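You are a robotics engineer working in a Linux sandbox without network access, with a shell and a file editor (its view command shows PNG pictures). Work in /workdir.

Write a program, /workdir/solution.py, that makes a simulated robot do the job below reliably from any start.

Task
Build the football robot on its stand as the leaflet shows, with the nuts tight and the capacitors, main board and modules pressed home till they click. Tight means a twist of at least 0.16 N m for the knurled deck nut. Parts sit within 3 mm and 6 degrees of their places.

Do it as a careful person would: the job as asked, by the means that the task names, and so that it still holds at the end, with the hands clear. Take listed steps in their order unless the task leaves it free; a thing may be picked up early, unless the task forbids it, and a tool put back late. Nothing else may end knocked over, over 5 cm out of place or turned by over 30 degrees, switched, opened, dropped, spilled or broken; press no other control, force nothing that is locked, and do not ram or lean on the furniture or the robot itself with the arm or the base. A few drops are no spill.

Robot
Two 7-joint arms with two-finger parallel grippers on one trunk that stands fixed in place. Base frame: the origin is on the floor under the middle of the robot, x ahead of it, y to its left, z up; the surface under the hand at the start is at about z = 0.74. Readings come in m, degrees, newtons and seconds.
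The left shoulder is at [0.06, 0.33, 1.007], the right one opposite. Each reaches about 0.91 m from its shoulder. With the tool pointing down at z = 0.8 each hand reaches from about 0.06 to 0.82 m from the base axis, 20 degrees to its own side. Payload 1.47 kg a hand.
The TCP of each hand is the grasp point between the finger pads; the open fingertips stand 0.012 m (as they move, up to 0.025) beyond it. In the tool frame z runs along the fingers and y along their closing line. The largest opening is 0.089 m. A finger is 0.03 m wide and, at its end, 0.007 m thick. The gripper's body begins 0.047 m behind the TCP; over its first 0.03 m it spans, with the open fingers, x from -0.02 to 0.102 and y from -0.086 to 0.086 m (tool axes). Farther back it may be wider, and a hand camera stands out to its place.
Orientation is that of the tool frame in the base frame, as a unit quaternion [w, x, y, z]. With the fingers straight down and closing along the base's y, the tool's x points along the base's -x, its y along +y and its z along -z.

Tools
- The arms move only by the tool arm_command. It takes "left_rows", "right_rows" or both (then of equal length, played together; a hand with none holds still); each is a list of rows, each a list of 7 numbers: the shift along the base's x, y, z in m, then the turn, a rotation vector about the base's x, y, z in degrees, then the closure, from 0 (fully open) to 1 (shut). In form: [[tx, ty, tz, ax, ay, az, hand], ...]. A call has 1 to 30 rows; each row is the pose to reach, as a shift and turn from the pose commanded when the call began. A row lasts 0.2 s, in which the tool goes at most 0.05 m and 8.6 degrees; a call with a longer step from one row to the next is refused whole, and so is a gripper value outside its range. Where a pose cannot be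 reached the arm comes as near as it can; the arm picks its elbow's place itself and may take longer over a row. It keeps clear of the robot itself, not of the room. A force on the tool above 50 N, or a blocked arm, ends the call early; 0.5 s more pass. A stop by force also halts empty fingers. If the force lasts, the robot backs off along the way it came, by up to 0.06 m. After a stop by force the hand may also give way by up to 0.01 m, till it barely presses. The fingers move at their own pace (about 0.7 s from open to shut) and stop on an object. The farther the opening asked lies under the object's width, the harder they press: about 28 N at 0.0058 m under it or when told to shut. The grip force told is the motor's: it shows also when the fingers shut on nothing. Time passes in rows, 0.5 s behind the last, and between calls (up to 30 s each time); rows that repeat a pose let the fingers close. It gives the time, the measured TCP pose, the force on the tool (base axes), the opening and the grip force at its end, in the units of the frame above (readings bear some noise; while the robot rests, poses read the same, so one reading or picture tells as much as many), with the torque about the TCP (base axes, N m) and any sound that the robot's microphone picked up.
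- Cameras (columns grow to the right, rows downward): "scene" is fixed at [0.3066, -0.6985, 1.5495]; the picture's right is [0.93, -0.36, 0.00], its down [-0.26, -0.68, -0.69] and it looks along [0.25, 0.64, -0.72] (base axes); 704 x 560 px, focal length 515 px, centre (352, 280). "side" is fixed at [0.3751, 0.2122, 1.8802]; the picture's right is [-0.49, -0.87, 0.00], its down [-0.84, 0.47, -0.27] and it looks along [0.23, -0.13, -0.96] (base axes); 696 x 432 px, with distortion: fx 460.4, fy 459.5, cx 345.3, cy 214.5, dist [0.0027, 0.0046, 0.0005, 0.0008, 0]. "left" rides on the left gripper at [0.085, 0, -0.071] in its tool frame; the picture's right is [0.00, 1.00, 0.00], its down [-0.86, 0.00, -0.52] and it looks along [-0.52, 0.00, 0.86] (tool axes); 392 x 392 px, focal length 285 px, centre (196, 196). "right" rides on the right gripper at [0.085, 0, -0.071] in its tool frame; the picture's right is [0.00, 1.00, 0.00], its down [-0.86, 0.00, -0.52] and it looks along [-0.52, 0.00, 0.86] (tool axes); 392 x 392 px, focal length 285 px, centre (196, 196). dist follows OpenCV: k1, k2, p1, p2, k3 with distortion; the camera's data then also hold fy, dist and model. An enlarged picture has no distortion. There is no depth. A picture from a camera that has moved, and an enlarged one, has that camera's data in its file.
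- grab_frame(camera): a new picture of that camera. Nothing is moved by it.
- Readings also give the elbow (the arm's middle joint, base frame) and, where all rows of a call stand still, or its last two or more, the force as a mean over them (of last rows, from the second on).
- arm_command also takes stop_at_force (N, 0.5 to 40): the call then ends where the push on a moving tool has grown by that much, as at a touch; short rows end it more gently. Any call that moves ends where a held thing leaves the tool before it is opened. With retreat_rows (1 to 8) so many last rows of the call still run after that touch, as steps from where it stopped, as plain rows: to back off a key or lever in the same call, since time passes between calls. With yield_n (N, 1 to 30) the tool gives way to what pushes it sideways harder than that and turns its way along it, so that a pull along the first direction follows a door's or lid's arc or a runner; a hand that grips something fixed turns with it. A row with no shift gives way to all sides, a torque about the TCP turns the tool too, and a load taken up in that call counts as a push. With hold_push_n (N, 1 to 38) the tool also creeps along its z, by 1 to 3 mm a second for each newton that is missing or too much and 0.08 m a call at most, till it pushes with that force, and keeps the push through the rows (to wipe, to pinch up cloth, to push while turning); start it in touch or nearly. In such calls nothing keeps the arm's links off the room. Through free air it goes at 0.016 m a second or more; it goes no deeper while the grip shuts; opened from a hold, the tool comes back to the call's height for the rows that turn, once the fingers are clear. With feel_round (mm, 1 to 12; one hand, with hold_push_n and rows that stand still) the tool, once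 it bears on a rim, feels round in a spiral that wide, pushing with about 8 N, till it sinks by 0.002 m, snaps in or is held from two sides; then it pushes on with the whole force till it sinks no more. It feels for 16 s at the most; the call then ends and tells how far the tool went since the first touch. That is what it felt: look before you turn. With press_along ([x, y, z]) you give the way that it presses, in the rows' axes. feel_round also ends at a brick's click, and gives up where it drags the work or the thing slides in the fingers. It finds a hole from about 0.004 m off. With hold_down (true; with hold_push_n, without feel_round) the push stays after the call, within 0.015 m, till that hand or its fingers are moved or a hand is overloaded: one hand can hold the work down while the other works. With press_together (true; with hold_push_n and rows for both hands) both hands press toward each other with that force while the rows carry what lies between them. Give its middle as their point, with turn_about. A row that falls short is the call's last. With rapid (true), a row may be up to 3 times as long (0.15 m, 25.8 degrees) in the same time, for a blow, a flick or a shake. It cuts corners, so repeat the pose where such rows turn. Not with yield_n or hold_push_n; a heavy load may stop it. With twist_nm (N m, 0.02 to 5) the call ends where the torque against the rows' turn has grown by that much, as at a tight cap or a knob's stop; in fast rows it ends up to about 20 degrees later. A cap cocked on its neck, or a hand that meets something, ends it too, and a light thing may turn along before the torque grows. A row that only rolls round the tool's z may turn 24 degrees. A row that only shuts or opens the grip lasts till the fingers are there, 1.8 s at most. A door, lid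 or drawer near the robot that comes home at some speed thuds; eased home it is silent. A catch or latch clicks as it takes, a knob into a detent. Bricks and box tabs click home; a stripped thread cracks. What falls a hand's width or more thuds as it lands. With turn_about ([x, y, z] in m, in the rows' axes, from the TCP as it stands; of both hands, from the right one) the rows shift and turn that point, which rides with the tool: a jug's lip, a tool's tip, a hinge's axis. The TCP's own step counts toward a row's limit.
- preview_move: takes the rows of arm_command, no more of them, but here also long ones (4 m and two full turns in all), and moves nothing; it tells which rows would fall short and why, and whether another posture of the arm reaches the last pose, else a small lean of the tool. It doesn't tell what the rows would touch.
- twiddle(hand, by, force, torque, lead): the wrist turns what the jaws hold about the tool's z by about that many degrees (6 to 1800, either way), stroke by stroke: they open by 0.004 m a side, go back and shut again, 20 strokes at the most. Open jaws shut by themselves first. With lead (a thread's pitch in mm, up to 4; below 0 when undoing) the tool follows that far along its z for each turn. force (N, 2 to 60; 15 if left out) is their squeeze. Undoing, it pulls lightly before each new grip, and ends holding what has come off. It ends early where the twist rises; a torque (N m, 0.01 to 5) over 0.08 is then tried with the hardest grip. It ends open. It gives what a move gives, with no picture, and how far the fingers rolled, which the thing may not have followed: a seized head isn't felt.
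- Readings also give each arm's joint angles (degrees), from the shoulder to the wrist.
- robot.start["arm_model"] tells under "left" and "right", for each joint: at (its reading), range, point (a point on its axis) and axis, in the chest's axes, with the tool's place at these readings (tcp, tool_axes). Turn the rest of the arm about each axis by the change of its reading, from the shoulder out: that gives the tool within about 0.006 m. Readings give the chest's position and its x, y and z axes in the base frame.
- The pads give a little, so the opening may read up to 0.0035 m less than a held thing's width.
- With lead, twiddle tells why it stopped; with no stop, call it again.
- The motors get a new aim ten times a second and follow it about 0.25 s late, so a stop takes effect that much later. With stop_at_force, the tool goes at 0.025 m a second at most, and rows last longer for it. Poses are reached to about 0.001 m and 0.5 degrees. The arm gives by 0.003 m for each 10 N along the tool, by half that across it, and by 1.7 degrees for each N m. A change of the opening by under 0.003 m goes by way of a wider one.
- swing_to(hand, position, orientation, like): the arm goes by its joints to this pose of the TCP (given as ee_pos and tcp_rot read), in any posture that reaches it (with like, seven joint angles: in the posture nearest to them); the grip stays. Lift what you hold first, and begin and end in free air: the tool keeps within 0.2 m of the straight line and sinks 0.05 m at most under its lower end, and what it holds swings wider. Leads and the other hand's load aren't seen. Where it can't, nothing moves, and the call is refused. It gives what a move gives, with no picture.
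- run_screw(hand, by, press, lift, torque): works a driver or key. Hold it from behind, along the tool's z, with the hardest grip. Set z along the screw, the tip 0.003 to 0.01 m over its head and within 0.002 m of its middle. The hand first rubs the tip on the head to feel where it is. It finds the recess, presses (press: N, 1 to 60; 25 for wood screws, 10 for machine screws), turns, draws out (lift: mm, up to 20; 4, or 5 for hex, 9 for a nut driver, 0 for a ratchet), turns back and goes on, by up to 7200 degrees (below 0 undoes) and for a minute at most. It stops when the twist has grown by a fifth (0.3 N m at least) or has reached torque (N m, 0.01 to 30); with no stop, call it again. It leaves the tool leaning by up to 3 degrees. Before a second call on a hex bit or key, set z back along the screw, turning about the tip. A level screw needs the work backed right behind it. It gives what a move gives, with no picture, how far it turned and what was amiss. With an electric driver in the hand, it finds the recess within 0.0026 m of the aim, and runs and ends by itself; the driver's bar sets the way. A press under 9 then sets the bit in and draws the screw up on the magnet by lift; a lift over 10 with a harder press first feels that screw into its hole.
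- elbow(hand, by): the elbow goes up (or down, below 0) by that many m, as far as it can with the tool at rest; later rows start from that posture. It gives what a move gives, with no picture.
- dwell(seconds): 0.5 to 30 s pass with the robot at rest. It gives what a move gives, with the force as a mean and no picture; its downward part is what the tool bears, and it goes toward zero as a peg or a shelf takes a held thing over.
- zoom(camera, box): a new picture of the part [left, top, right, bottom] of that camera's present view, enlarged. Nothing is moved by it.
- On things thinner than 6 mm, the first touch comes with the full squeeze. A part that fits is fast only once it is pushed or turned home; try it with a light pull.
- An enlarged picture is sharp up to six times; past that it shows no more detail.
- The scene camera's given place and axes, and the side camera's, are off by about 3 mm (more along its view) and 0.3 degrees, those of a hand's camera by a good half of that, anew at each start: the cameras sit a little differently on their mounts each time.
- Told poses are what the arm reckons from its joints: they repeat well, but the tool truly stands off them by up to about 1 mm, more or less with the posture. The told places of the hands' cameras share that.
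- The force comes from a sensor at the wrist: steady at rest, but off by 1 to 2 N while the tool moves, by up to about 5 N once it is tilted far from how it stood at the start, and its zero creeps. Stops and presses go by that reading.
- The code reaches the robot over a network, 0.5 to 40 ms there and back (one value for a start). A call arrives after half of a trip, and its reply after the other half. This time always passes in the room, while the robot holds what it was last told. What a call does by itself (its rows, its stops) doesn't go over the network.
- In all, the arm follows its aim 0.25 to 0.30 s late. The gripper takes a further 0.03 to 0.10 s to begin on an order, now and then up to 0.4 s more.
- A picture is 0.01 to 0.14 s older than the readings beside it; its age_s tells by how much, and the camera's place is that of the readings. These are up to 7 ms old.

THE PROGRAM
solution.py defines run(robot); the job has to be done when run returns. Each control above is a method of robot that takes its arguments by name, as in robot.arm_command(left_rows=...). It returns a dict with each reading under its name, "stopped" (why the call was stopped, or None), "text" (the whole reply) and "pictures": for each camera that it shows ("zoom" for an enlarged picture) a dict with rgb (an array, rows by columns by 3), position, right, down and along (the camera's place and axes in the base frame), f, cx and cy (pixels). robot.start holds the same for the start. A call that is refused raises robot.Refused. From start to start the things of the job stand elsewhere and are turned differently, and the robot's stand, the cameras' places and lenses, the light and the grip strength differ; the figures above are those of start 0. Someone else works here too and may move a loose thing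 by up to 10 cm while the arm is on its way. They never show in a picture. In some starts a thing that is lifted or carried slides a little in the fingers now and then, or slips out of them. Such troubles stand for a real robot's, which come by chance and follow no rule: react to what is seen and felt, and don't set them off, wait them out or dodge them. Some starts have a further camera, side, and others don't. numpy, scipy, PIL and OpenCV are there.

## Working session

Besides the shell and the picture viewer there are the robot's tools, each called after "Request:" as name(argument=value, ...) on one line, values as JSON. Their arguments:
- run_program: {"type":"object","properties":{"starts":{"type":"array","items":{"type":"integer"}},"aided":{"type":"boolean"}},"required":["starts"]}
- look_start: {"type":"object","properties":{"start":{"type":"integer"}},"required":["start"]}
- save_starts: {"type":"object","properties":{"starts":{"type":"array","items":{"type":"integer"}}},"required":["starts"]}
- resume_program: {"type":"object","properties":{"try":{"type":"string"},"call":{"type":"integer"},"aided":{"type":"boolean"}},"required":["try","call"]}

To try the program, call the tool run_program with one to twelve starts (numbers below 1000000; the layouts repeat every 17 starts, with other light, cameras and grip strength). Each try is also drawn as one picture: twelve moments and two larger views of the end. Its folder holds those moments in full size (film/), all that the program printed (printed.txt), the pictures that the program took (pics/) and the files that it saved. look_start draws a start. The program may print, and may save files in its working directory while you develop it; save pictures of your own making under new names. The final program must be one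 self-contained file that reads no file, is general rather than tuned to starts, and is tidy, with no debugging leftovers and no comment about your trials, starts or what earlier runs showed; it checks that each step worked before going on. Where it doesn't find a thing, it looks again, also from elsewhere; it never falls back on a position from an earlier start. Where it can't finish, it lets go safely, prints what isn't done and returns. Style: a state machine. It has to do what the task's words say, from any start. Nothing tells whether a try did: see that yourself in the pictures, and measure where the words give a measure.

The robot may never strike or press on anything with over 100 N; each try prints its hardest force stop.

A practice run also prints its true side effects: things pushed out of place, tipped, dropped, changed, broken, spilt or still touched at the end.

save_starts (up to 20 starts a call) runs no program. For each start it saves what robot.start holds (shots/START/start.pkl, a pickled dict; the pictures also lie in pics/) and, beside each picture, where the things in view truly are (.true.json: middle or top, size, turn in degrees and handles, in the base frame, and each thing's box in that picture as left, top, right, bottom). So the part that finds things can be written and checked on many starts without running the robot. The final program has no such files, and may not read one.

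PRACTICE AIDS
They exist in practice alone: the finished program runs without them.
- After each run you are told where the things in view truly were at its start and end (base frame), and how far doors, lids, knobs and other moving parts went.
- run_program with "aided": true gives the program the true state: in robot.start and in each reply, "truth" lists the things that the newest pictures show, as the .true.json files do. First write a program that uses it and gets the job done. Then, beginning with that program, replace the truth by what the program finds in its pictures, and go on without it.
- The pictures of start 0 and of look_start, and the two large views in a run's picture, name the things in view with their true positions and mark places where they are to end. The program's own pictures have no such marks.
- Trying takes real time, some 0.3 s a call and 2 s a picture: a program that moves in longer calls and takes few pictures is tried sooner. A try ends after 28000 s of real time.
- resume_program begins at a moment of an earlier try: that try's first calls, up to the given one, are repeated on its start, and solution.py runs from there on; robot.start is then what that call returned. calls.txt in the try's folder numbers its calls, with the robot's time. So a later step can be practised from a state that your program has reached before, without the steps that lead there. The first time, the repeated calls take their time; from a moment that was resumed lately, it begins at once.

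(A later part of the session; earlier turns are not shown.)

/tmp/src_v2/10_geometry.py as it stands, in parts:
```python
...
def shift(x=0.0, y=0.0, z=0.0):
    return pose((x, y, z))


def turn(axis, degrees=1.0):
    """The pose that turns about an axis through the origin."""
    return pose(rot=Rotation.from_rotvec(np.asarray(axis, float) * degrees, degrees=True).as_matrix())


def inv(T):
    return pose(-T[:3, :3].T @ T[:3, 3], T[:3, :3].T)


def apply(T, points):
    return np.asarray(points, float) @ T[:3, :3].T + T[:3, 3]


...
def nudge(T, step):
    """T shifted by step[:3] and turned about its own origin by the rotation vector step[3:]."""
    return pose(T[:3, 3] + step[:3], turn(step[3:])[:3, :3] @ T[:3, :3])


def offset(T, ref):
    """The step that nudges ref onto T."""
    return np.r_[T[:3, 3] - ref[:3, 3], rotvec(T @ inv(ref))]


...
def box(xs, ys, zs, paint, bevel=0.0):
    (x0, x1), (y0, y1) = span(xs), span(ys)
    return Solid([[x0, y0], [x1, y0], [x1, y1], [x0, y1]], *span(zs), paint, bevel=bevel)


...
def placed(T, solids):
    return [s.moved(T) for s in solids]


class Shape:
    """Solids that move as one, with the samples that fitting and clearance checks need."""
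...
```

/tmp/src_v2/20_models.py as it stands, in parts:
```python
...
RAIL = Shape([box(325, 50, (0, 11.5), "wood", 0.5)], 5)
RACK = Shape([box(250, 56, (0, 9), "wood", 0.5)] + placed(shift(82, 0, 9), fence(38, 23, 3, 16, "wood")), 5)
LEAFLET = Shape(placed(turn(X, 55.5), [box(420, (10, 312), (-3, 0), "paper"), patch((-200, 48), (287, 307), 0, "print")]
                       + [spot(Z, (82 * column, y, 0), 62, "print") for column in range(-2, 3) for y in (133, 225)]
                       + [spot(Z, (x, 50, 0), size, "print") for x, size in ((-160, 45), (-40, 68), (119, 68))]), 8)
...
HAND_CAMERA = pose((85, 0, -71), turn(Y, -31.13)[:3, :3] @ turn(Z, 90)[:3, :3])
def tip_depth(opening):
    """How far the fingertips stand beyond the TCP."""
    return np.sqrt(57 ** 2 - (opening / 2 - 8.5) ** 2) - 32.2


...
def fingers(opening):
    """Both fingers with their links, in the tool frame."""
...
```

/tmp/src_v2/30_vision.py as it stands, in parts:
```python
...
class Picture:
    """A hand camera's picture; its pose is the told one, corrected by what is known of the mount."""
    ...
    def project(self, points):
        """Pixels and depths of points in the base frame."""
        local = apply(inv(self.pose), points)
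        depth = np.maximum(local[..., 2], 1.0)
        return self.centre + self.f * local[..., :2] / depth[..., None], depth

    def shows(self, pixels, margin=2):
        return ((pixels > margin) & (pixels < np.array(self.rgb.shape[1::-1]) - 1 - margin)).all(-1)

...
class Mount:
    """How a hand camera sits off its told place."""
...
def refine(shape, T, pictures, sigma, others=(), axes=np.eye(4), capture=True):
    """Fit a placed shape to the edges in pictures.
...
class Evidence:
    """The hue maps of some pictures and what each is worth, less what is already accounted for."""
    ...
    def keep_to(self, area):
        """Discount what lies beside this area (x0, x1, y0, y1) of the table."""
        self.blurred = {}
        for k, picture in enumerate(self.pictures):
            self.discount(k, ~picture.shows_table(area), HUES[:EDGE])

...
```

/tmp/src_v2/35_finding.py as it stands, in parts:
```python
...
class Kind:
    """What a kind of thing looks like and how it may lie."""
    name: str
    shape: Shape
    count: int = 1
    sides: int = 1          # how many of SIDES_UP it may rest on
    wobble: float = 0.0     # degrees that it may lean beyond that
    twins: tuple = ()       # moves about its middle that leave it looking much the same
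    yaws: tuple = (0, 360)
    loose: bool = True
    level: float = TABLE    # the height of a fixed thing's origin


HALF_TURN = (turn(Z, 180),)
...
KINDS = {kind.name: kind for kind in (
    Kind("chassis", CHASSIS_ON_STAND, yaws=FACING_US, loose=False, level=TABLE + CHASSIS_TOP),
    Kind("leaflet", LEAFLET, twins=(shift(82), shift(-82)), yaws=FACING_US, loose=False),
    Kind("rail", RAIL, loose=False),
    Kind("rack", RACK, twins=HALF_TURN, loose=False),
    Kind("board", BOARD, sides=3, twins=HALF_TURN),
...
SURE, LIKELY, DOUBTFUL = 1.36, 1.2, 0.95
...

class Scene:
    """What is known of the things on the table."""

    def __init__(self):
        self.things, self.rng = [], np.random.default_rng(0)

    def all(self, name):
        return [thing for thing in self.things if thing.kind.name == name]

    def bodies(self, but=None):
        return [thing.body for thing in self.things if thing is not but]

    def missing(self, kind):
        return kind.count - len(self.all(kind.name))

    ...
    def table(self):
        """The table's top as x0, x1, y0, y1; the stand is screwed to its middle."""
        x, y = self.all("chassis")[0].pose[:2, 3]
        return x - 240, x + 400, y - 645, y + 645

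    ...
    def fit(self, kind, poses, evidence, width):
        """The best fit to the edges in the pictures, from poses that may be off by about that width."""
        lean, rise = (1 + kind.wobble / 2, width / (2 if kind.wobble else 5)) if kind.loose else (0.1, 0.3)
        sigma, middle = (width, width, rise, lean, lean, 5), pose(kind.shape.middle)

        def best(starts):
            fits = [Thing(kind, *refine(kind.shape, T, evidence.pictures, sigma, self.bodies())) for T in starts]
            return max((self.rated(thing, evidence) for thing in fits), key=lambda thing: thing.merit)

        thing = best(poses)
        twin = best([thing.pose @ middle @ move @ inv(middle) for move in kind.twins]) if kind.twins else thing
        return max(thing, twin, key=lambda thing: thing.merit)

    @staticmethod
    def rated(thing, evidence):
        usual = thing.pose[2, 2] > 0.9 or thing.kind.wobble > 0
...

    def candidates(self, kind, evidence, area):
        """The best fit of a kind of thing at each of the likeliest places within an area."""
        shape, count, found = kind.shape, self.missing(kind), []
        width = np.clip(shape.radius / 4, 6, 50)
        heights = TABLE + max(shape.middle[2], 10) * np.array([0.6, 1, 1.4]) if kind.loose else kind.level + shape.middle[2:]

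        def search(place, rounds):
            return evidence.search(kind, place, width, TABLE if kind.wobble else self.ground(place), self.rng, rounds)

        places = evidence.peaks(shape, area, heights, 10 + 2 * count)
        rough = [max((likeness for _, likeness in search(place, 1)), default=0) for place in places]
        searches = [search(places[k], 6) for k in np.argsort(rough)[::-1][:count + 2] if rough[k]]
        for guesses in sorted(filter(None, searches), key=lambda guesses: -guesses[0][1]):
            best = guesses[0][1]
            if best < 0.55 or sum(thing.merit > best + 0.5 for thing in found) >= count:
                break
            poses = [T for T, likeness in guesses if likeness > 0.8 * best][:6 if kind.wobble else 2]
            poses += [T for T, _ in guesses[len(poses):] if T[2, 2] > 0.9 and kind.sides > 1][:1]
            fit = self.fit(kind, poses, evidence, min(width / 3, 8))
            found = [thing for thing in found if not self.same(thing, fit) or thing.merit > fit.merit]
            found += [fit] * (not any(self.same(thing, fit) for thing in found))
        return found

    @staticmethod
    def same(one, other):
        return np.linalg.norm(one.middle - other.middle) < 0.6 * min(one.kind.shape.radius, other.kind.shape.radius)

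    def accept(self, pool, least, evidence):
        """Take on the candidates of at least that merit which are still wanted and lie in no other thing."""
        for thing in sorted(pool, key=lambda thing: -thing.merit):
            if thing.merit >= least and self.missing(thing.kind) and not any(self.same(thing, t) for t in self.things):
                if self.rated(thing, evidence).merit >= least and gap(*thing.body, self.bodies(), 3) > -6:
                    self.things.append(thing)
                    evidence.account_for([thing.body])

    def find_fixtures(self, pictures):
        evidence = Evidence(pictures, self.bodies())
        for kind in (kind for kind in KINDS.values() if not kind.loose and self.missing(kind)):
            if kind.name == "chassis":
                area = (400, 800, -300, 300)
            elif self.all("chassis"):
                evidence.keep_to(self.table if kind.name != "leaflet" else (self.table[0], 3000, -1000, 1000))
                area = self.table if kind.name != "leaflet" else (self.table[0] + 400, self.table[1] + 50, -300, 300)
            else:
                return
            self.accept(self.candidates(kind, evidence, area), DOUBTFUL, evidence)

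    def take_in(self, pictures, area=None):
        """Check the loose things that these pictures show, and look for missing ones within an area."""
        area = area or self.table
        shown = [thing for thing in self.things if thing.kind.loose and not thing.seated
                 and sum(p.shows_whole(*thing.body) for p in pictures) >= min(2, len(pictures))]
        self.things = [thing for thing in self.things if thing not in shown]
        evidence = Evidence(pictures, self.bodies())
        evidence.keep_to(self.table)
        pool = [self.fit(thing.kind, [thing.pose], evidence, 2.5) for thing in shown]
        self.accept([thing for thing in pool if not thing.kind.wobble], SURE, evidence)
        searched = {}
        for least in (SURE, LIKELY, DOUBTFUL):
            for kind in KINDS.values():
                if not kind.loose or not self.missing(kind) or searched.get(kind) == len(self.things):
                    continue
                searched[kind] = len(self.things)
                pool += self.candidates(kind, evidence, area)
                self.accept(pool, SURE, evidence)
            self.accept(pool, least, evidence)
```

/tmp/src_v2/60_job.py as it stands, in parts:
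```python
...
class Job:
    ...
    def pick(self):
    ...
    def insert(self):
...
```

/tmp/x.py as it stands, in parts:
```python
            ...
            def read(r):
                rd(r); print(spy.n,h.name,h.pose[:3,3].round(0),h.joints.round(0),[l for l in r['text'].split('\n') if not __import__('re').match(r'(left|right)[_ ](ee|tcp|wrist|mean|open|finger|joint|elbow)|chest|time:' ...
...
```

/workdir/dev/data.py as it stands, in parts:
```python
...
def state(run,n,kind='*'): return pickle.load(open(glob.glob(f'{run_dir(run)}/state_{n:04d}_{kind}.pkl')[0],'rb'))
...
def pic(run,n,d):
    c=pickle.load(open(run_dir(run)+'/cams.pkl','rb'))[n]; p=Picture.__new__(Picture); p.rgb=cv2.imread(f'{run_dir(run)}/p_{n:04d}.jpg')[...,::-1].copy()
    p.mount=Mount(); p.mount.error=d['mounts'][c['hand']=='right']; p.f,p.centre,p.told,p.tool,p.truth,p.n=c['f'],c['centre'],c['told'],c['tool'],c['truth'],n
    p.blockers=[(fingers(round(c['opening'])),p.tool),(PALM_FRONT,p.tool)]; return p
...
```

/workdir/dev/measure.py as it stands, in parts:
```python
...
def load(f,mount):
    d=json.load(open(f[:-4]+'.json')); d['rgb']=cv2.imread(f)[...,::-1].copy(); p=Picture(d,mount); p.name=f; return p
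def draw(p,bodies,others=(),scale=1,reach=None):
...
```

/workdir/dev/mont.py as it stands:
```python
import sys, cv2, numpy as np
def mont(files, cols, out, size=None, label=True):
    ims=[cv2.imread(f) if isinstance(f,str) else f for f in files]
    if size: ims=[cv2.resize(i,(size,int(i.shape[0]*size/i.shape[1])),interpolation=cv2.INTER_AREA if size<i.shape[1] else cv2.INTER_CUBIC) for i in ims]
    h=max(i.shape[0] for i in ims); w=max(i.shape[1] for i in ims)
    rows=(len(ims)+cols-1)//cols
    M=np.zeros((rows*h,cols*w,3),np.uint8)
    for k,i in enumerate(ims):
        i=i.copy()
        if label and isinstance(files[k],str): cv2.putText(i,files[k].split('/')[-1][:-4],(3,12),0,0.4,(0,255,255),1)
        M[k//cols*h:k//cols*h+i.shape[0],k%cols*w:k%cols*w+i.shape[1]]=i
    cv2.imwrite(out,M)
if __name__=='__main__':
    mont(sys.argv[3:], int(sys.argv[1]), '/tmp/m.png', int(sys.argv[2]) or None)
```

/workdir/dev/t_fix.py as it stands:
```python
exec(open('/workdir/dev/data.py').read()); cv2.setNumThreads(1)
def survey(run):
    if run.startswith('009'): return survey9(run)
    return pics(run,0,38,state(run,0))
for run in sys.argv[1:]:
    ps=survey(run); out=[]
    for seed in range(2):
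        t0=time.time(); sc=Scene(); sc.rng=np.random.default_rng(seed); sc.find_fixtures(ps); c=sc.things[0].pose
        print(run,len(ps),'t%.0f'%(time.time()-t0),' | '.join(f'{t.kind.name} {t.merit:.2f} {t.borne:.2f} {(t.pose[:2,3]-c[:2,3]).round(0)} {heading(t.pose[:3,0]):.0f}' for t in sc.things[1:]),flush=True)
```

View /tmp/m.png

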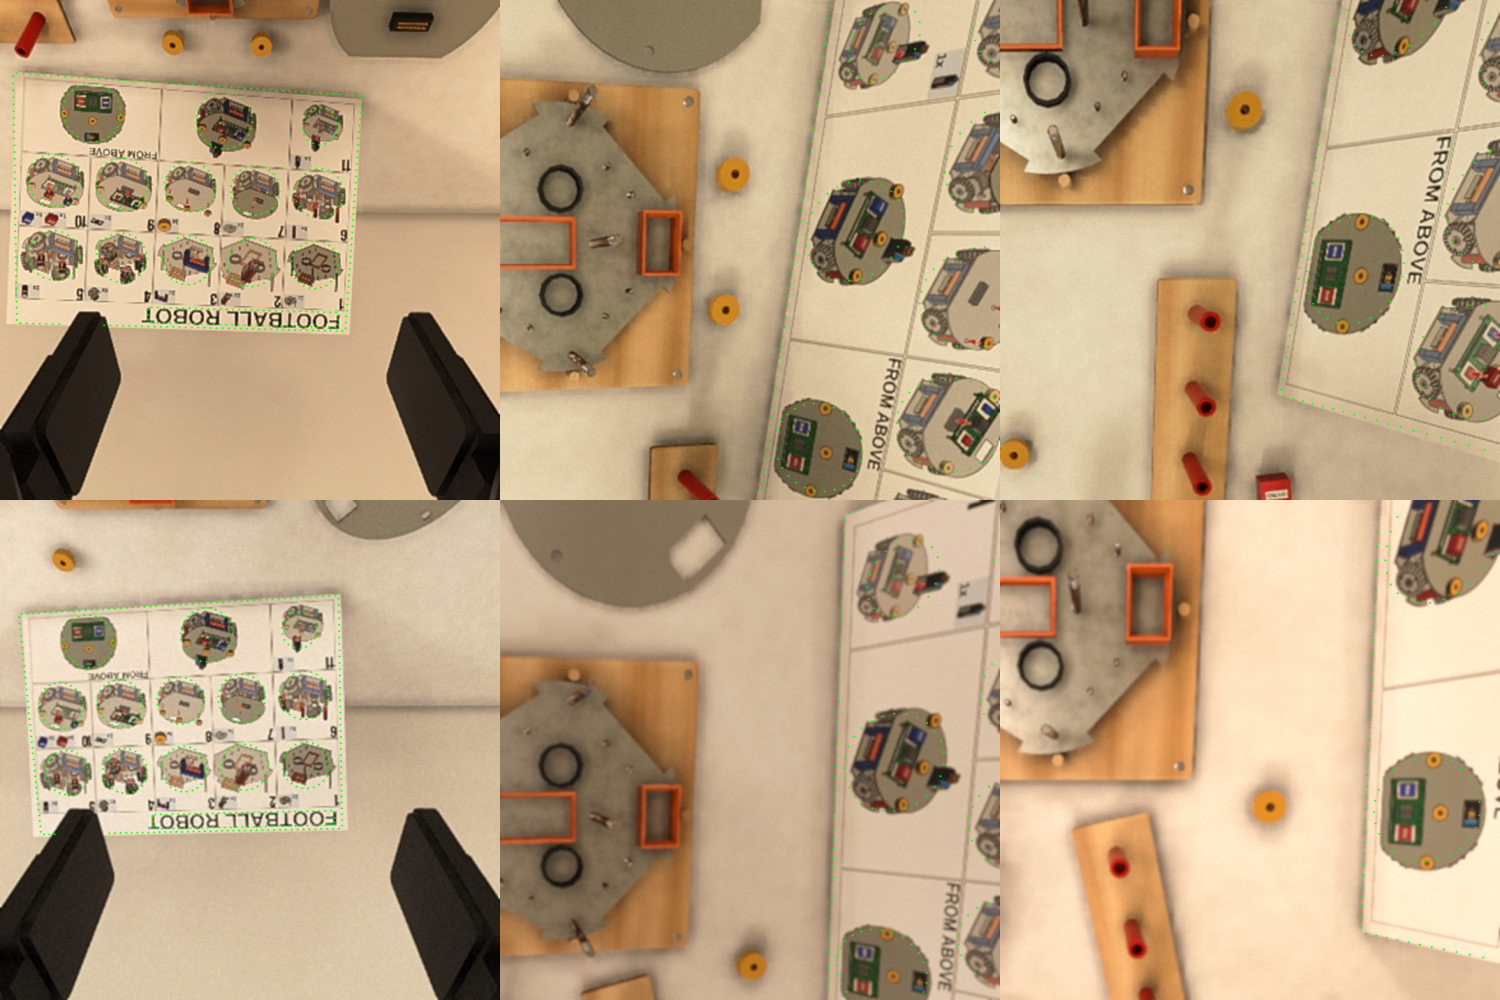

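```bash
cd /workdir && python - <<'P'
import re
p='src/35_finding.py'; s=open(p).read()
s=s.replace('''        thing = best(poses)
        twin = best([thing.pose @ middle @ move @ inv(middle) for move in kind.twins]) if kind.twins else thing
        return max(thing, twin, key=lambda thing: thing.merit)
''','''        thing = best(poses)
        jolts = self.rng.normal(size=(kind.jolts, 4, 6)) * (kind.shape.radius / 9, 8, 0, 0, 0, 3)
        for moves in filter(None, [kind.twins] + [[nudge(np.eye(4), jolt) for jolt in batch] for batch in jolts]):
            thing = max(thing, best([thing.pose @ middle @ move @ inv(middle) for move in moves]), key=lambda thing: thing.merit)
        return thing
''')
s=s.replace('''    twins: tuple = ()       # moves about its middle that leave it looking much the same
''','''    twins: tuple = ()       # moves about its middle that leave it looking much the same
    jolts: int = 0          # how often its fit is tried anew from poses round about
''')
s=s.replace('''Kind("leaflet", LEAFLET, twins=(shift(82), shift(-82)), yaws''','''Kind("leaflet", LEAFLET, twins=(shift(82), shift(-82)), jolts=5, yaws''')
s=s.replace('Kind("rail", RAIL, loose','Kind("rail", RAIL, jolts=2, loose').replace('Kind("rack", RACK, twins=HALF_TURN,','Kind("rack", RACK, twins=HALF_TURN, jolts=2,')
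s=s.replace('''    def candidates(self, kind, evidence, area):
        """The best fit of a kind of thing at each of the likeliest places within an area."""
        shape, count, found = kind.shape, self.missing(kind), []
''','''    def candidates(self, kind, evidence, area, spare=0):
        """The best fit of a kind of thing at each of the likeliest places within an area."""
        shape, count, found = kind.shape, self.missing(kind) + spare, []
''')
a=s.index('    def find_fixtures'); b=s.index('    def take_in')
s=s[:a]+'''    def find_fixtures(self, pictures):
        """Look for the fixed things that are missing or were not seen well."""
        self.things = [thing for thing in self.things if thing.kind.loose or thing.merit > SURE or thing.kind.name == "chassis"]
        evidence = Evidence(pictures, self.bodies())

        def find(names, area):
            kinds = [KINDS[name] for name in names if not self.all(name)]
            pool = [thing for kind in kinds for thing in self.candidates(kind, evidence, area, len(kinds) - 1)]
            self.accept(pool, DOUBTFUL, evidence)

        find(["chassis"], (400, 800, -300, 300))
        if self.all("chassis"):
            near, far, _, _ = self.table
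            evidence.keep_to((near, 3000, -1000, 1000))
            find(["leaflet"], (near + 400, far + 50, -300, 300))
            evidence.keep_to(self.table)
            find(["rack", "rail"], self.table)

'''+s[b:]
open(p,'w').write(s)
P
(python dev/t_fix.py 009_start{17,20,22,24,25} > /tmp/a.txt 2>&1 & python dev/t_fix.py 016_start{1,2,3,4} > /tmp/b.txt 2>&1; wait; cat /tmp/a.txt /tmp/b.txt)
```

```text
009_start17 17 t38 leaflet 1.45 0.44 [202. -71.] -95 | rail 1.51 0.46 [-118.  296.] 90 | rack 1.45 0.50 [ 128. -236.] -88
009_start17 17 t26 leaflet 1.45 0.44 [202. -71.] -95 | rail 1.51 0.45 [-118.  296.] 90 | rack 1.46 0.51 [ 128. -236.] -88
009_start20 17 t35 leaflet 1.23 0.28 [177. -29.] -94 | rack 1.50 0.57 [ 104. -279.] -90 | rail 1.37 0.33 [-118.  297.] 89
009_start20 17 t30 leaflet 1.27 0.32 [180. -29.] -95 | rack 1.50 0.56 [ 104. -279.] -90 | rail 1.37 0.32 [-120.  297.] -90
009_start22 17 t18 leaflet 1.39 0.43 [208. -20.] -82 | rack 1.43 0.49 [  75. -263.] -87 | rail 1.22 0.36 [-121.  297.] -90
009_start22 17 t18 leaflet 1.36 0.41 [209. -20.] -82 | rack 1.45 0.51 [  74. -260.] -87 | rail 1.21 0.35 [-121.  297.] -90
009_start24 17 t24 leaflet 1.34 0.39 [152.  86.] -94 | rail 1.48 0.53 [-92. 348.] 93 | rack 1.45 0.51 [  71. -235.] -100
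009_start24 17 t31 leaflet 1.35 0.40 [152.  83.] -94 | rail 1.48 0.53 [-92. 348.] 93 | rack 1.45 0.52 [  71. -235.] -100
009_start25 17 t23 leaflet 1.38 0.43 [221.  45.] -94 | rack 1.47 0.53 [ 121. -282.] -88 | rail 1.34 0.36 [-115.  297.] -91
009_start25 17 t20 leaflet 1.38 0.43 [221.  45.] -94 | rack 1.47 0.53 [ 120. -282.] -88 | rail 1.18 0.53 [ 113. -675.] -0
016_start1 21 t46 leaflet 1.36 0.39 [215.  -7.] -86 | rack 1.41 0.43 [  74. -256.] -77 | rail 1.40 0.37 [-119.  291.] 90
016_start1 21 t41 leaflet 1.36 0.39 [215.  -7.] -86 | rack 1.41 0.43 [  74. -256.] -77 | rail 1.40 0.37 [-119.  292.] -91
016_start2 21 t38 leaflet 1.38 0.40 [208.  61.] -99 | rack 1.47 0.58 [  54. -280.] -91 | rail 1.31 0.32 [-113.  297.] -88
016_start2 21 t28 leaflet 1.38 0.40 [208.  61.] -99 | rack 1.47 0.58 [  54. -280.] -91 | rail 1.31 0.31 [-113.  297.] -88
016_start3 21 t33 leaflet 1.30 0.35 [177. -30.] -95 | rack 1.47 0.51 [ 104. -281.] -90 | rail 1.36 0.31 [-121.  300.] -91
016_start3 21 t40 leaflet 1.32 0.37 [177. -30.] -95 | rack 1.47 0.51 [ 104. -282.] -90 | rail 1.37 0.33 [-121.  299.] -91
016_start4 21 t35 leaflet 1.36 0.37 [223. -80.] -90 | rack 1.52 0.57 [ 112. -268.] -90
016_start4 21 t25 leaflet 1.37 0.38 [224. -81.] -90 | rack 1.51 0.56 [ 112. -268.] -90 | rail 1.38 0.34 [-117.  297.] -90
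```

```bash
cd /workdir && python - <<'P'
p='src/35_finding.py'; s=open(p).read()
s=s.replace('''            kinds = [KINDS[name] for name in names if not self.all(name)]
            pool = [thing for kind in kinds for thing in self.candidates(kind, evidence, area, len(kinds) - 1)]
            self.accept(pool, DOUBTFUL, evidence)
''','''            pool = []
            for least in (SURE, LIKELY, DOUBTFUL):
                kinds = [KINDS[name] for name in names if not self.all(name)]
                pool += [thing for kind in kinds for thing in self.candidates(kind, evidence, area, len(names) - 1)]
                self.accept(pool, least, evidence)
''')
s=s.replace('''            fit = self.fit(kind, poses, evidence, min(width / 3, 8))
            found = [thing for thing in found if not self.same(thing, fit) or thing.merit > fit.merit]
            found += [fit] * (not any(self.same(thing, fit) for thing in found))
''','''            fit = self.fit(kind, poses, evidence, min(width / 3, 8))
            if within(fit.middle, area):
                found = [thing for thing in found if not self.same(thing, fit) or thing.merit > fit.merit]
                found += [fit] * (not any(self.same(thing, fit) for thing in found))
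''')
s=s.replace('''class Scene:
''','''def within(point, area):
    return area[0] < point[0] < area[1] and area[2] < point[1] < area[3]


def overlap(area, other):
    return [pick(a, b) for pick, a, b in zip((max, min, max, min), area, other)]


class Scene:
''')
s=s.replace("        area = area or self.table\n","        area = overlap(area or self.table, self.table)\n")
s=s.replace('''(near + 400, far + 50, -300, 300))''','''(near + 400, far + 80, -300, 300))''')
s=s.replace("return x - 240, x + 400, y - 645, y + 645","return x - 240, x + 400, y - 645, y + 645")
open(p,'w').write(s)
P
python - <<'P'
import glob,json,numpy as np,pickle
ex=[]
for k in range(17):
    T={}
    for f in glob.glob(f'/workdir/shots/{k}/pics/*.true.json'):
        d=json.load(open(f)); d=d if isinstance(d,list) else d.get('things',d)
        for t in d: T[t['name'],tuple(t['centre'])]=t
    ch=[t for t in T.values() if 'chassis' in t['name'] or 'stand' in t['name']]
    P=np.array([t['centre'] for t in T.values()])*1000
    print(k,len(T),[(t['name'],t['centre']) for t in ch],P[:,:2].min(0),P[:,:2].max(0))
P
```

```text
0 16 [] [ 411. -452.] [790. 415.]
1 16 [] [ 311. -579.] [750. 337.]
2 16 [] [ 398. -464.] [816. 517.]
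3 16 [] [ 315. -548.] [666. 490.]
4 16 [] [ 376. -509.] [826. 446.]
5 16 [] [ 342. -583.] [626. 369.]
6 16 [] [ 304. -425.] [782. 668.]
7 16 [] [ 360. -499.] [845. 353.]
8 16 [] [ 330. -571.] [736. 278.]
9 16 [] [ 423. -400.] [793. 649.]
10 16 [] [ 412. -527.] [744. 519.]
11 16 [] [ 363. -465.] [825. 466.]
12 16 [] [ 366. -438.] [764. 513.]
13 16 [] [ 335. -406.] [761. 423.]
14 16 [] [ 333. -493.] [801. 379.]
15 16 [] [ 356. -497.] [720. 328.]
16 16 [] [ 431. -476.] [780. 564.]
```

```bash
cd /workdir && python - <<'P'
import sys; sys.path.insert(0,'dev')
from mont import mont
import glob
mont([glob.glob(f'shots/{k}/pics/*scene.png')[0] for k in (6,9,10,16)],2,'/tmp/m.png')
P
```

```text
(no output)
```

View /tmp/m.png

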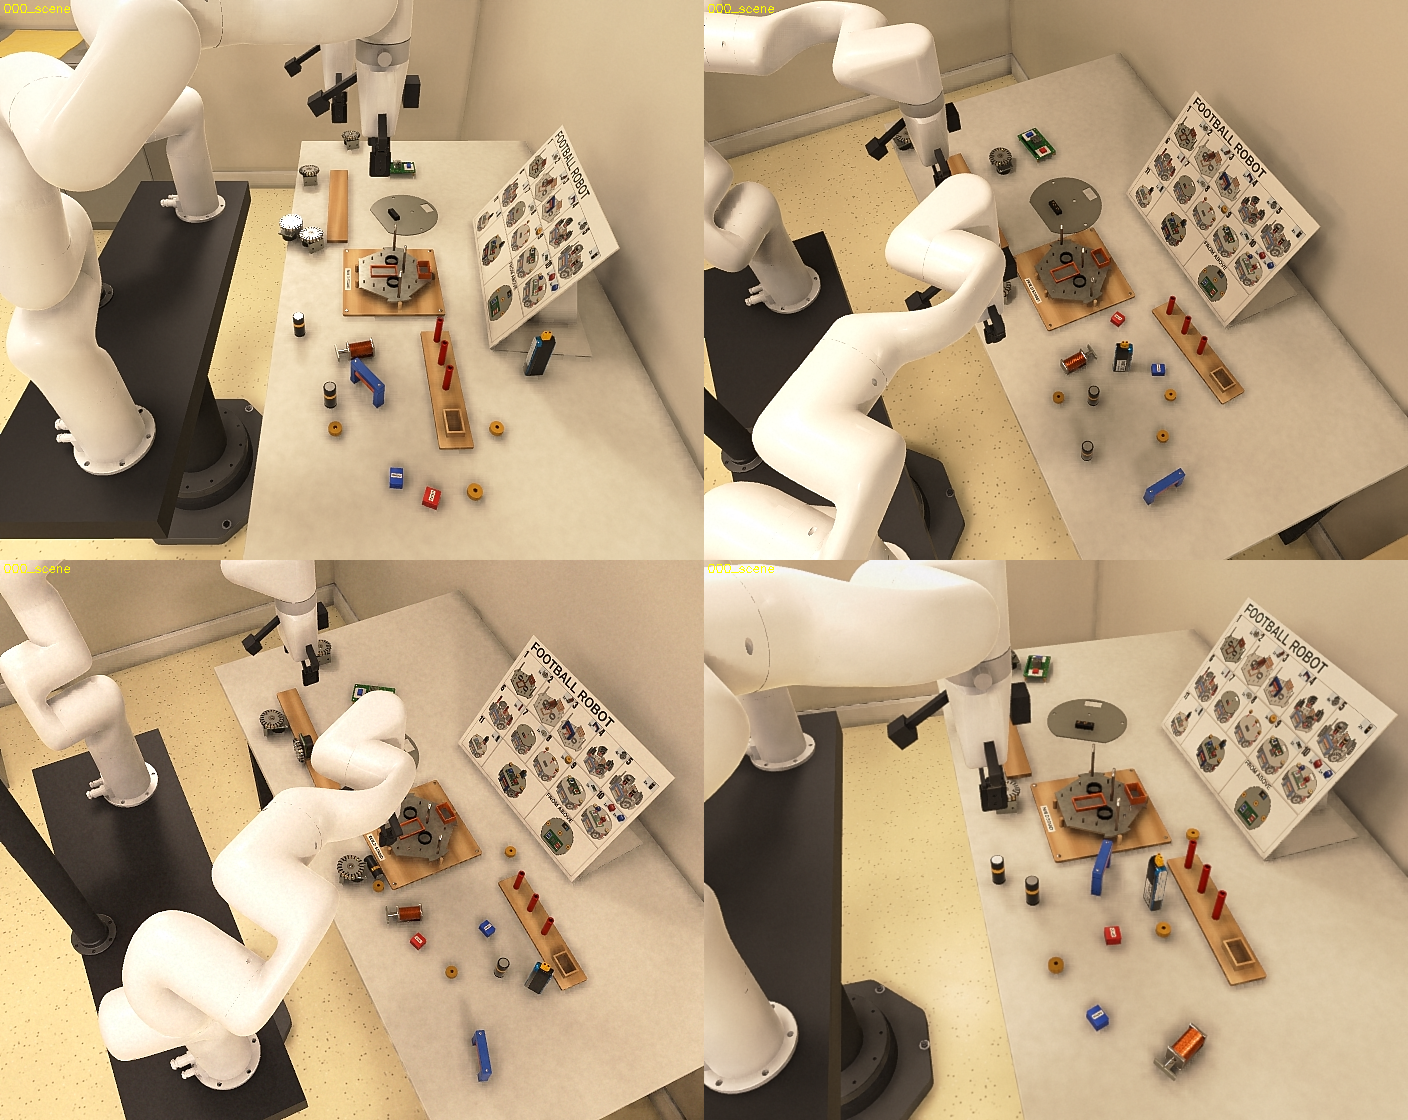

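```bash
cd /workdir && sed -i 's/def within(point, area):/def within(point, area, margin=15):/; s/return area\[0\] < point\[0\] < area\[1\] and area\[2\] < point\[1\] < area\[3\]/return area[0] - margin < point[0] < area[1] + margin and area[2] - margin < point[1] < area[3] + margin/' src/35_finding.py && python - <<'P'
exec(open('dev/data.py').read())
ims=[]
for run in ('016_start1','016_start3','016_start4'):
    d=state(run,int(sorted(glob.glob(f'runs/{run}/state_*CHOOSE.pkl'))[0].split('_')[-2]),'CHOOSE')
    print(run,[offset(m,np.eye(4)) for m in d['mounts']])
    cams=pickle.load(open(f'runs/{run}/cams.pkl','rb'))
    hov=[int(f.split('_')[-2]) for f in sorted(glob.glob(f'runs/{run}/v_*hover.jpg'))]
    for n in hov[:60]:
        p=pic(run,n,d); o=cams[n]['opening']; p.blockers=[]
        y,z=o/2,tip_depth(o); one=[box(30,(y,y+7),(z-38,z),'black')]; sh=Shape(one+placed(turn(Z,180),one),1)
        if p.shows(p.project(apply(p.tool,sh.corners))[0]).mean()<0.3: continue
        print(n,cams[n]['hand'],o,p.f)
        if len(ims)<8: ims.append(draw(p,[(sh,p.tool)]))
mont([cv2.resize(i,(400,400)) for i in ims],4,'/tmp/m.png')
P
```

```text
016_start1 [array([-0.6 ,  0.87,  1.6 , -0.08, -0.03, -0.02]), array([ 0.84, -0.94,  1.19, -0.02,  0.13,  0.04])]
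569 left 29.9 377.6
812 right 34.0 512.7
016_start3 [array([-0.84, -1.29,  0.74,  0.01, -0.12, -0.01]), array([-0.15, -1.63, -1.77, -0.13, -0.08, -0.08])]
528 left 29.9 380.2
016_start4 [array([ 0.11,  0.43,  2.66, -0.07,  0.05, -0.1 ]), array([-0.27, -1.11,  0.18,  0.04, -0.04,  0.08])]
529 left 30.099999999999998 380.2
```

View /tmp/m.png

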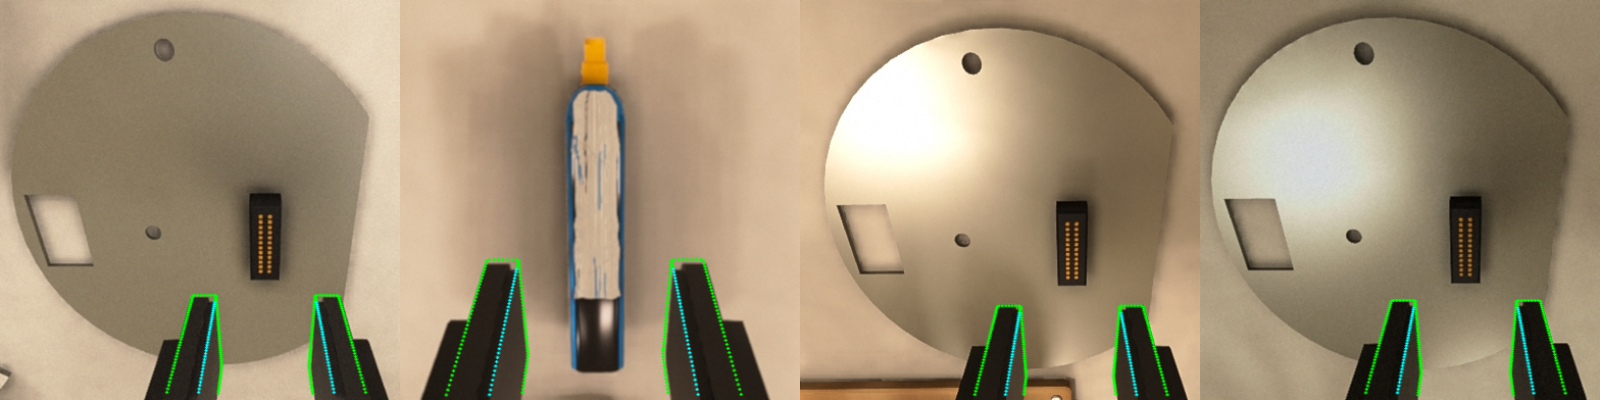

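```bash
cd /workdir && python - <<'P'
exec(open('dev/data.py').read())
ims=[]; res=[]
for k in range(17):
    s=pickle.load(open(f'shots/{k}/start.pkl','rb')); out=[]
    for h in ('left','right'):
        p=Picture(s['pictures'][h],Mount()); tool=p.told@inv(HAND_CAMERA); o=1000*s[h+'_opening']
        y,z=o/2,tip_depth(o); one=[box(30,(y,y+7),(z-38,z),'black')]; sh=Shape(one+placed(turn(Z,180),one),1)
        T,b=refine(sh,tool,[p],(2,2,2,.01,.01,.01),(),tool)
        e=-HAND_CAMERA[:3,:3].T@offset(inv(tool)@T,np.eye(4))[:3]; res.append(e)
        out+=[e,round(b,2)]
        if k in(1,3): ims.append(draw(p,[(sh,T)],scale=3)[600:])
    print(k,*out)
print(np.mean(res,0),np.std(res,0))
mont(ims,2,'/tmp/m.png'); cv2.imwrite('/tmp/m.png',cv2.resize(cv2.imread('/tmp/m.png'),None,fx=.7,fy=.7))
P
```

```text
0 [ 1.02 -1.1   1.48] 0.56 [-0.58 -0.24  1.01] 0.6
1 [-0.73  0.97  4.68] 0.67 [ 0.92 -1.27  3.52] 0.62
2 [-0.41  1.87  2.94] 0.61 [ 1.23 -0.16  0.33] 0.54
3 [-1.22 -0.77  0.42] 0.54 [-0.95 -0.53 -2.38] 0.47
4 [0.16 0.72 3.96] 0.6 [-0.75 -1.21  1.63] 0.57
5 [0.31 0.18 2.52] 0.61 [ 1.72 -0.22  1.75] 0.6
6 [-0.55  0.62  2.58] 0.6 [-1.   -0.77  1.85] 0.59
7 [-2.03 -0.35 -0.89] 0.52 [-0.96 -3.09  3.56] 0.61
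8 [ 0.86 -0.71  4.09] 0.63 [-0.33 -0.53  4.16] 0.65
9 [-1.47  1.1  -0.98] 0.51 [ 0.45 -0.7   2.06] 0.57
10 [ 0.78 -0.64  1.52] 0.6 [-0.17  0.    2.03] 0.55
11 [0.25 0.67 1.95] 0.59 [-1.12 -0.98  1.75] 0.6
12 [-1.02 -0.05 -1.24] 0.51 [-0.67 -0.35  3.51] 0.63
13 [-0.26 -0.69  1.03] 0.54 [ 0.44 -1.01  2.23] 0.6
14 [1.09 1.31 2.1 ] 0.54 [1.16 0.26 4.67] 0.65
15 [-1.23  0.43  4.86] 0.68 [ 0.12 -1.01  4.35] 0.65
16 [-1.53  0.27  1.42] 0.56 [ 1.18  0.79 -0.54] 0.4
[-0.16 -0.21  2.  ] [0.95 0.92 1.81]
```

View /tmp/m.png

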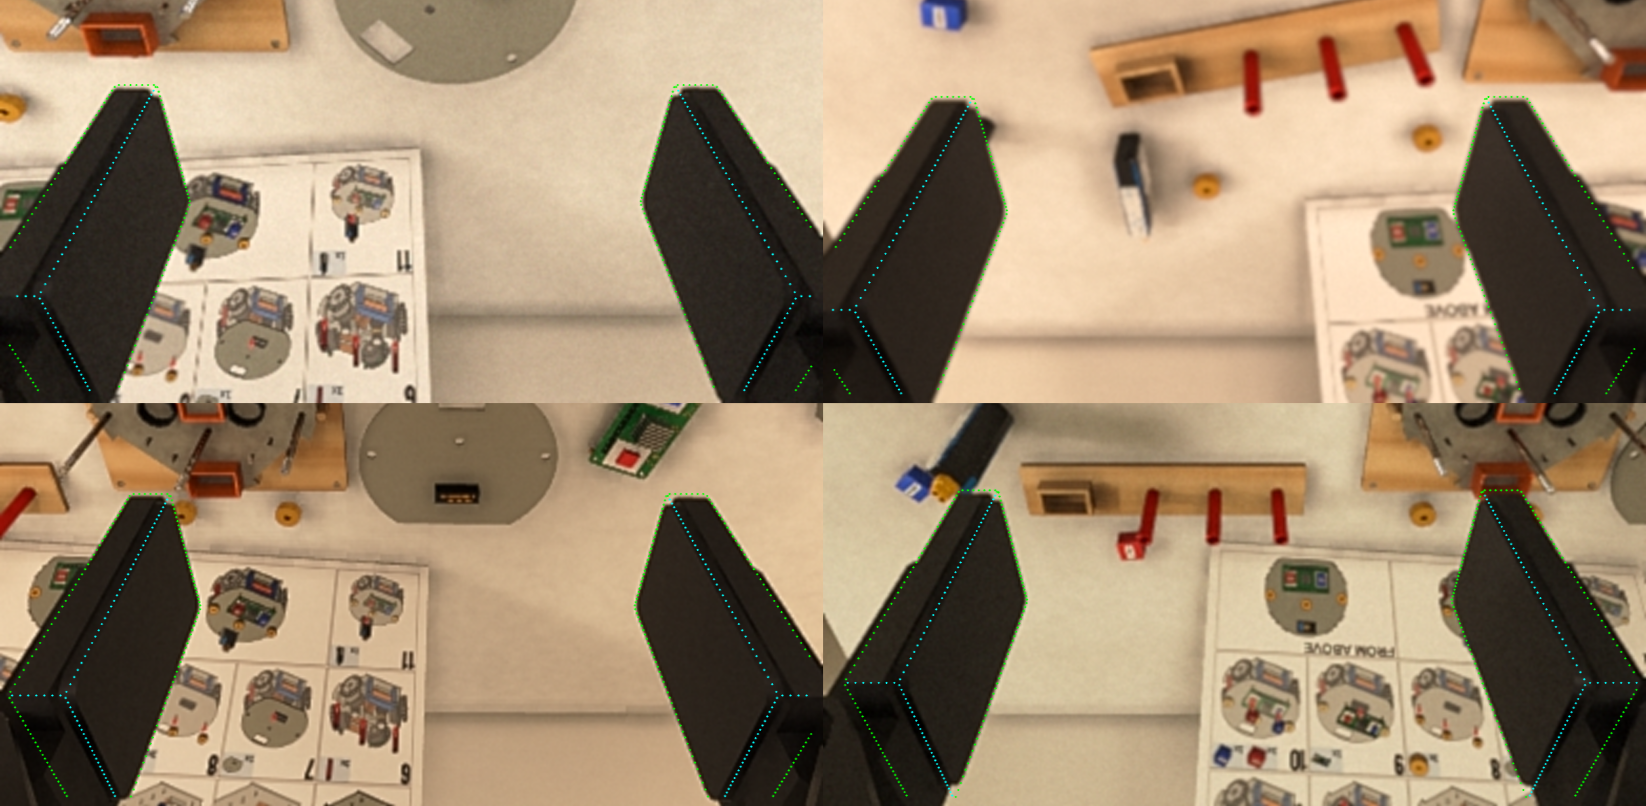

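```bash
cd /workdir && cat > /tmp/t.py <<'P'
exec(open('dev/data.py').read())
def pads(o,dy=0,w=30,t=7,dz=0):
    y,z=o/2+dy,tip_depth(o)+dz; one=[box(w,(y,y+t),(z-26,z),'black',0.5)]; return Shape(one+placed(turn(Z,180),one),1)
def est(k,h,sh,show=False):
    s=pickle.load(open(f'shots/{k}/start.pkl','rb')); p=Picture(s['pictures'][h],Mount()); tool=p.told@inv(HAND_CAMERA)
    p.blockers=[(fingers(89),tool@shift(-1.5,0,0.5))]
    T,b=refine(sh,tool,[p],(3,3,3,.01,.01,.01),(),tool)
    T,b=refine(sh,T,[p],(1,1,1,.01,.01,.01),(),tool)
    e=-HAND_CAMERA[:3,:3].T@offset(inv(tool)@T,np.eye(4))[:3]
    return e,b,draw(p,[(sh,T)],scale=3)[600:] if show else None
for a in [(0,30,7,0),(0.3,29,7,-.5),(0.5,30,7,-.5),(0.5,28,7,-.5),(0.8,30,7,-1),(0.4,30,7.5,-.5),(0,28,7.5,-.5)]:
    sh=pads(88.8,*a); r=[est(k,h,sh) for k in range(17) for h in('left','right')]
    E=np.array([x[0] for x in r]); print(a,E.mean(0),E.std(0),np.mean([x[1] for x in r]).round(3),np.min([x[1] for x in r]).round(3),E[[2,3,6,7,8,9],2]-E[:,2].mean())
P
python /tmp/t.py
```

```text
(0, 30, 7, 0) [-0.2  -0.3   2.64] [1.1  0.91 2.09] 0.557 0.365 [ 3.12  1.51 -2.18 -5.09  2.63 -0.66]
(0.3, 29, 7, -0.5) [-0.16  0.26  2.03] [1.34 1.04 2.07] 0.559 0.358 [ 2.98  0.95 -2.31 -5.07  2.78 -0.16]
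(0.5, 30, 7, -0.5) [-0.11 -0.08  1.17] [1.26 1.12 2.38] 0.569 0.324 [ 3.19  1.45 -2.26 -5.08  2.98 -0.69]
(0.5, 28, 7, -0.5) [-0.31  0.43  1.82] [1.29 0.98 2.1 ] 0.537 0.293 [ 3.06  1.47 -2.01 -4.77  2.62 -0.39]
(0.8, 30, 7, -1) [-0.14 -0.01  0.25] [1.29 1.05 2.22] 0.583 0.334 [ 3.09  1.23 -2.45 -5.26  3.06 -0.74]
(0.4, 30, 7.5, -0.5) [-0.08 -0.25  0.67] [1.15 0.99 2.05] 0.607 0.349 [ 2.85  1.36 -2.15 -4.95  2.59 -0.51]
(0, 28, 7.5, -0.5) [-0.18  0.55  1.88] [1.3  1.08 1.94] 0.563 0.246 [ 2.95  1.38 -1.61 -4.3  -2.71 -0.4 ]
```

```bash
cd /workdir && cat > /tmp/t2.py <<'P'
exec(open('/tmp/t.py').read().split('for a in')[0])
for a in [(0.4,30,8,-.5),(0.2,30,8,-.5),(0.0,31,8,-.5),(0.4,31,7.5,-.5),(0.2,30,8.5,-.5),(0.2,30,8,-1),(0.2,32,8,-1),(0.2,30,8,0)]:
    sh=pads(88.8,*a); r=[est(k,h,sh) for k in range(17) for h in('left','right')]
    E=np.array([x[0] for x in r]); print(a,E.mean(0),E.std(0),np.mean([x[1] for x in r]).round(3),np.min([x[1] for x in r]).round(3),E[[2,3,6,7,8,9],2]-E[:,2].mean())
sh=pads(88.8,0.2,30,8,-.5); r=sorted((est(k,h,sh,True) for k in range(17) for h in('left','right')),key=lambda x:x[1])
print([(x[0].round(1).tolist(),round(x[1],2)) for x in r[:6]])
mont([x[2][:,:400] for x in r[:3]+r[-1:]]+[x[2][:,-400:] for x in r[:3]+r[-1:]],4,'/tmp/m.png')
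P
python /tmp/t2.py
```

```text
(0.4, 30, 8, -0.5) [-0.06 -0.51  0.01] [1.05 0.98 1.82] 0.629 0.338 [ 2.55  1.26 -2.02 -4.8   2.11 -0.22]
(0.2, 30, 8, -0.5) [-0.05 -0.42  0.43] [1.02 0.97 1.82] 0.629 0.339 [ 2.53  1.41 -2.02 -4.81  2.18 -0.28]
(0.0, 31, 8, -0.5) [-0.14 -0.76  0.7 ] [0.81 0.77 1.95] 0.596 0.352 [ 2.41  2.01 -2.08 -4.62  1.91 -0.3 ]
(0.4, 31, 7.5, -0.5) [-0.08 -0.63  0.59] [1.02 0.96 2.03] 0.619 0.35 [ 2.68  1.73 -2.36 -5.31  2.19 -0.55]
(0.2, 30, 8.5, -0.5) [-0.04 -0.56 -0.17] [0.9  0.97 1.74] 0.658 0.32 [ 2.17  1.52 -1.94 -4.35  1.77  0.01]
(0.2, 30, 8, -1) [-0.06 -0.17  0.02] [1.02 0.97 1.83] 0.629 0.34 [ 2.51  1.45 -2.03 -4.83  2.14 -0.3 ]
(0.2, 32, 8, -1) [-0.05 -0.83 -0.3 ] [0.9  0.91 2.06] 0.513 0.343 [ 2.33  1.69 -2.71 -5.51  1.74 -0.11]
(0.2, 30, 8, 0) [-0.06 -0.68  0.85] [1.02 0.96 1.82] 0.629 0.339 [ 2.54  1.4  -2.01 -4.8   2.06 -0.27]
[([2.7, 2.4, 1.7], np.float64(0.34)), ([0.1, -1.4, 2.6], np.float64(0.47)), ([0.3, 0.5, 2.6], np.float64(0.48)), ([-0.1, -0.4, 0.6], np.float64(0.53)), ([-0.3, -0.9, 2.3], np.float64(0.56)), ([-0.8, 0.6, 3.0], np.float64(0.56))]
```

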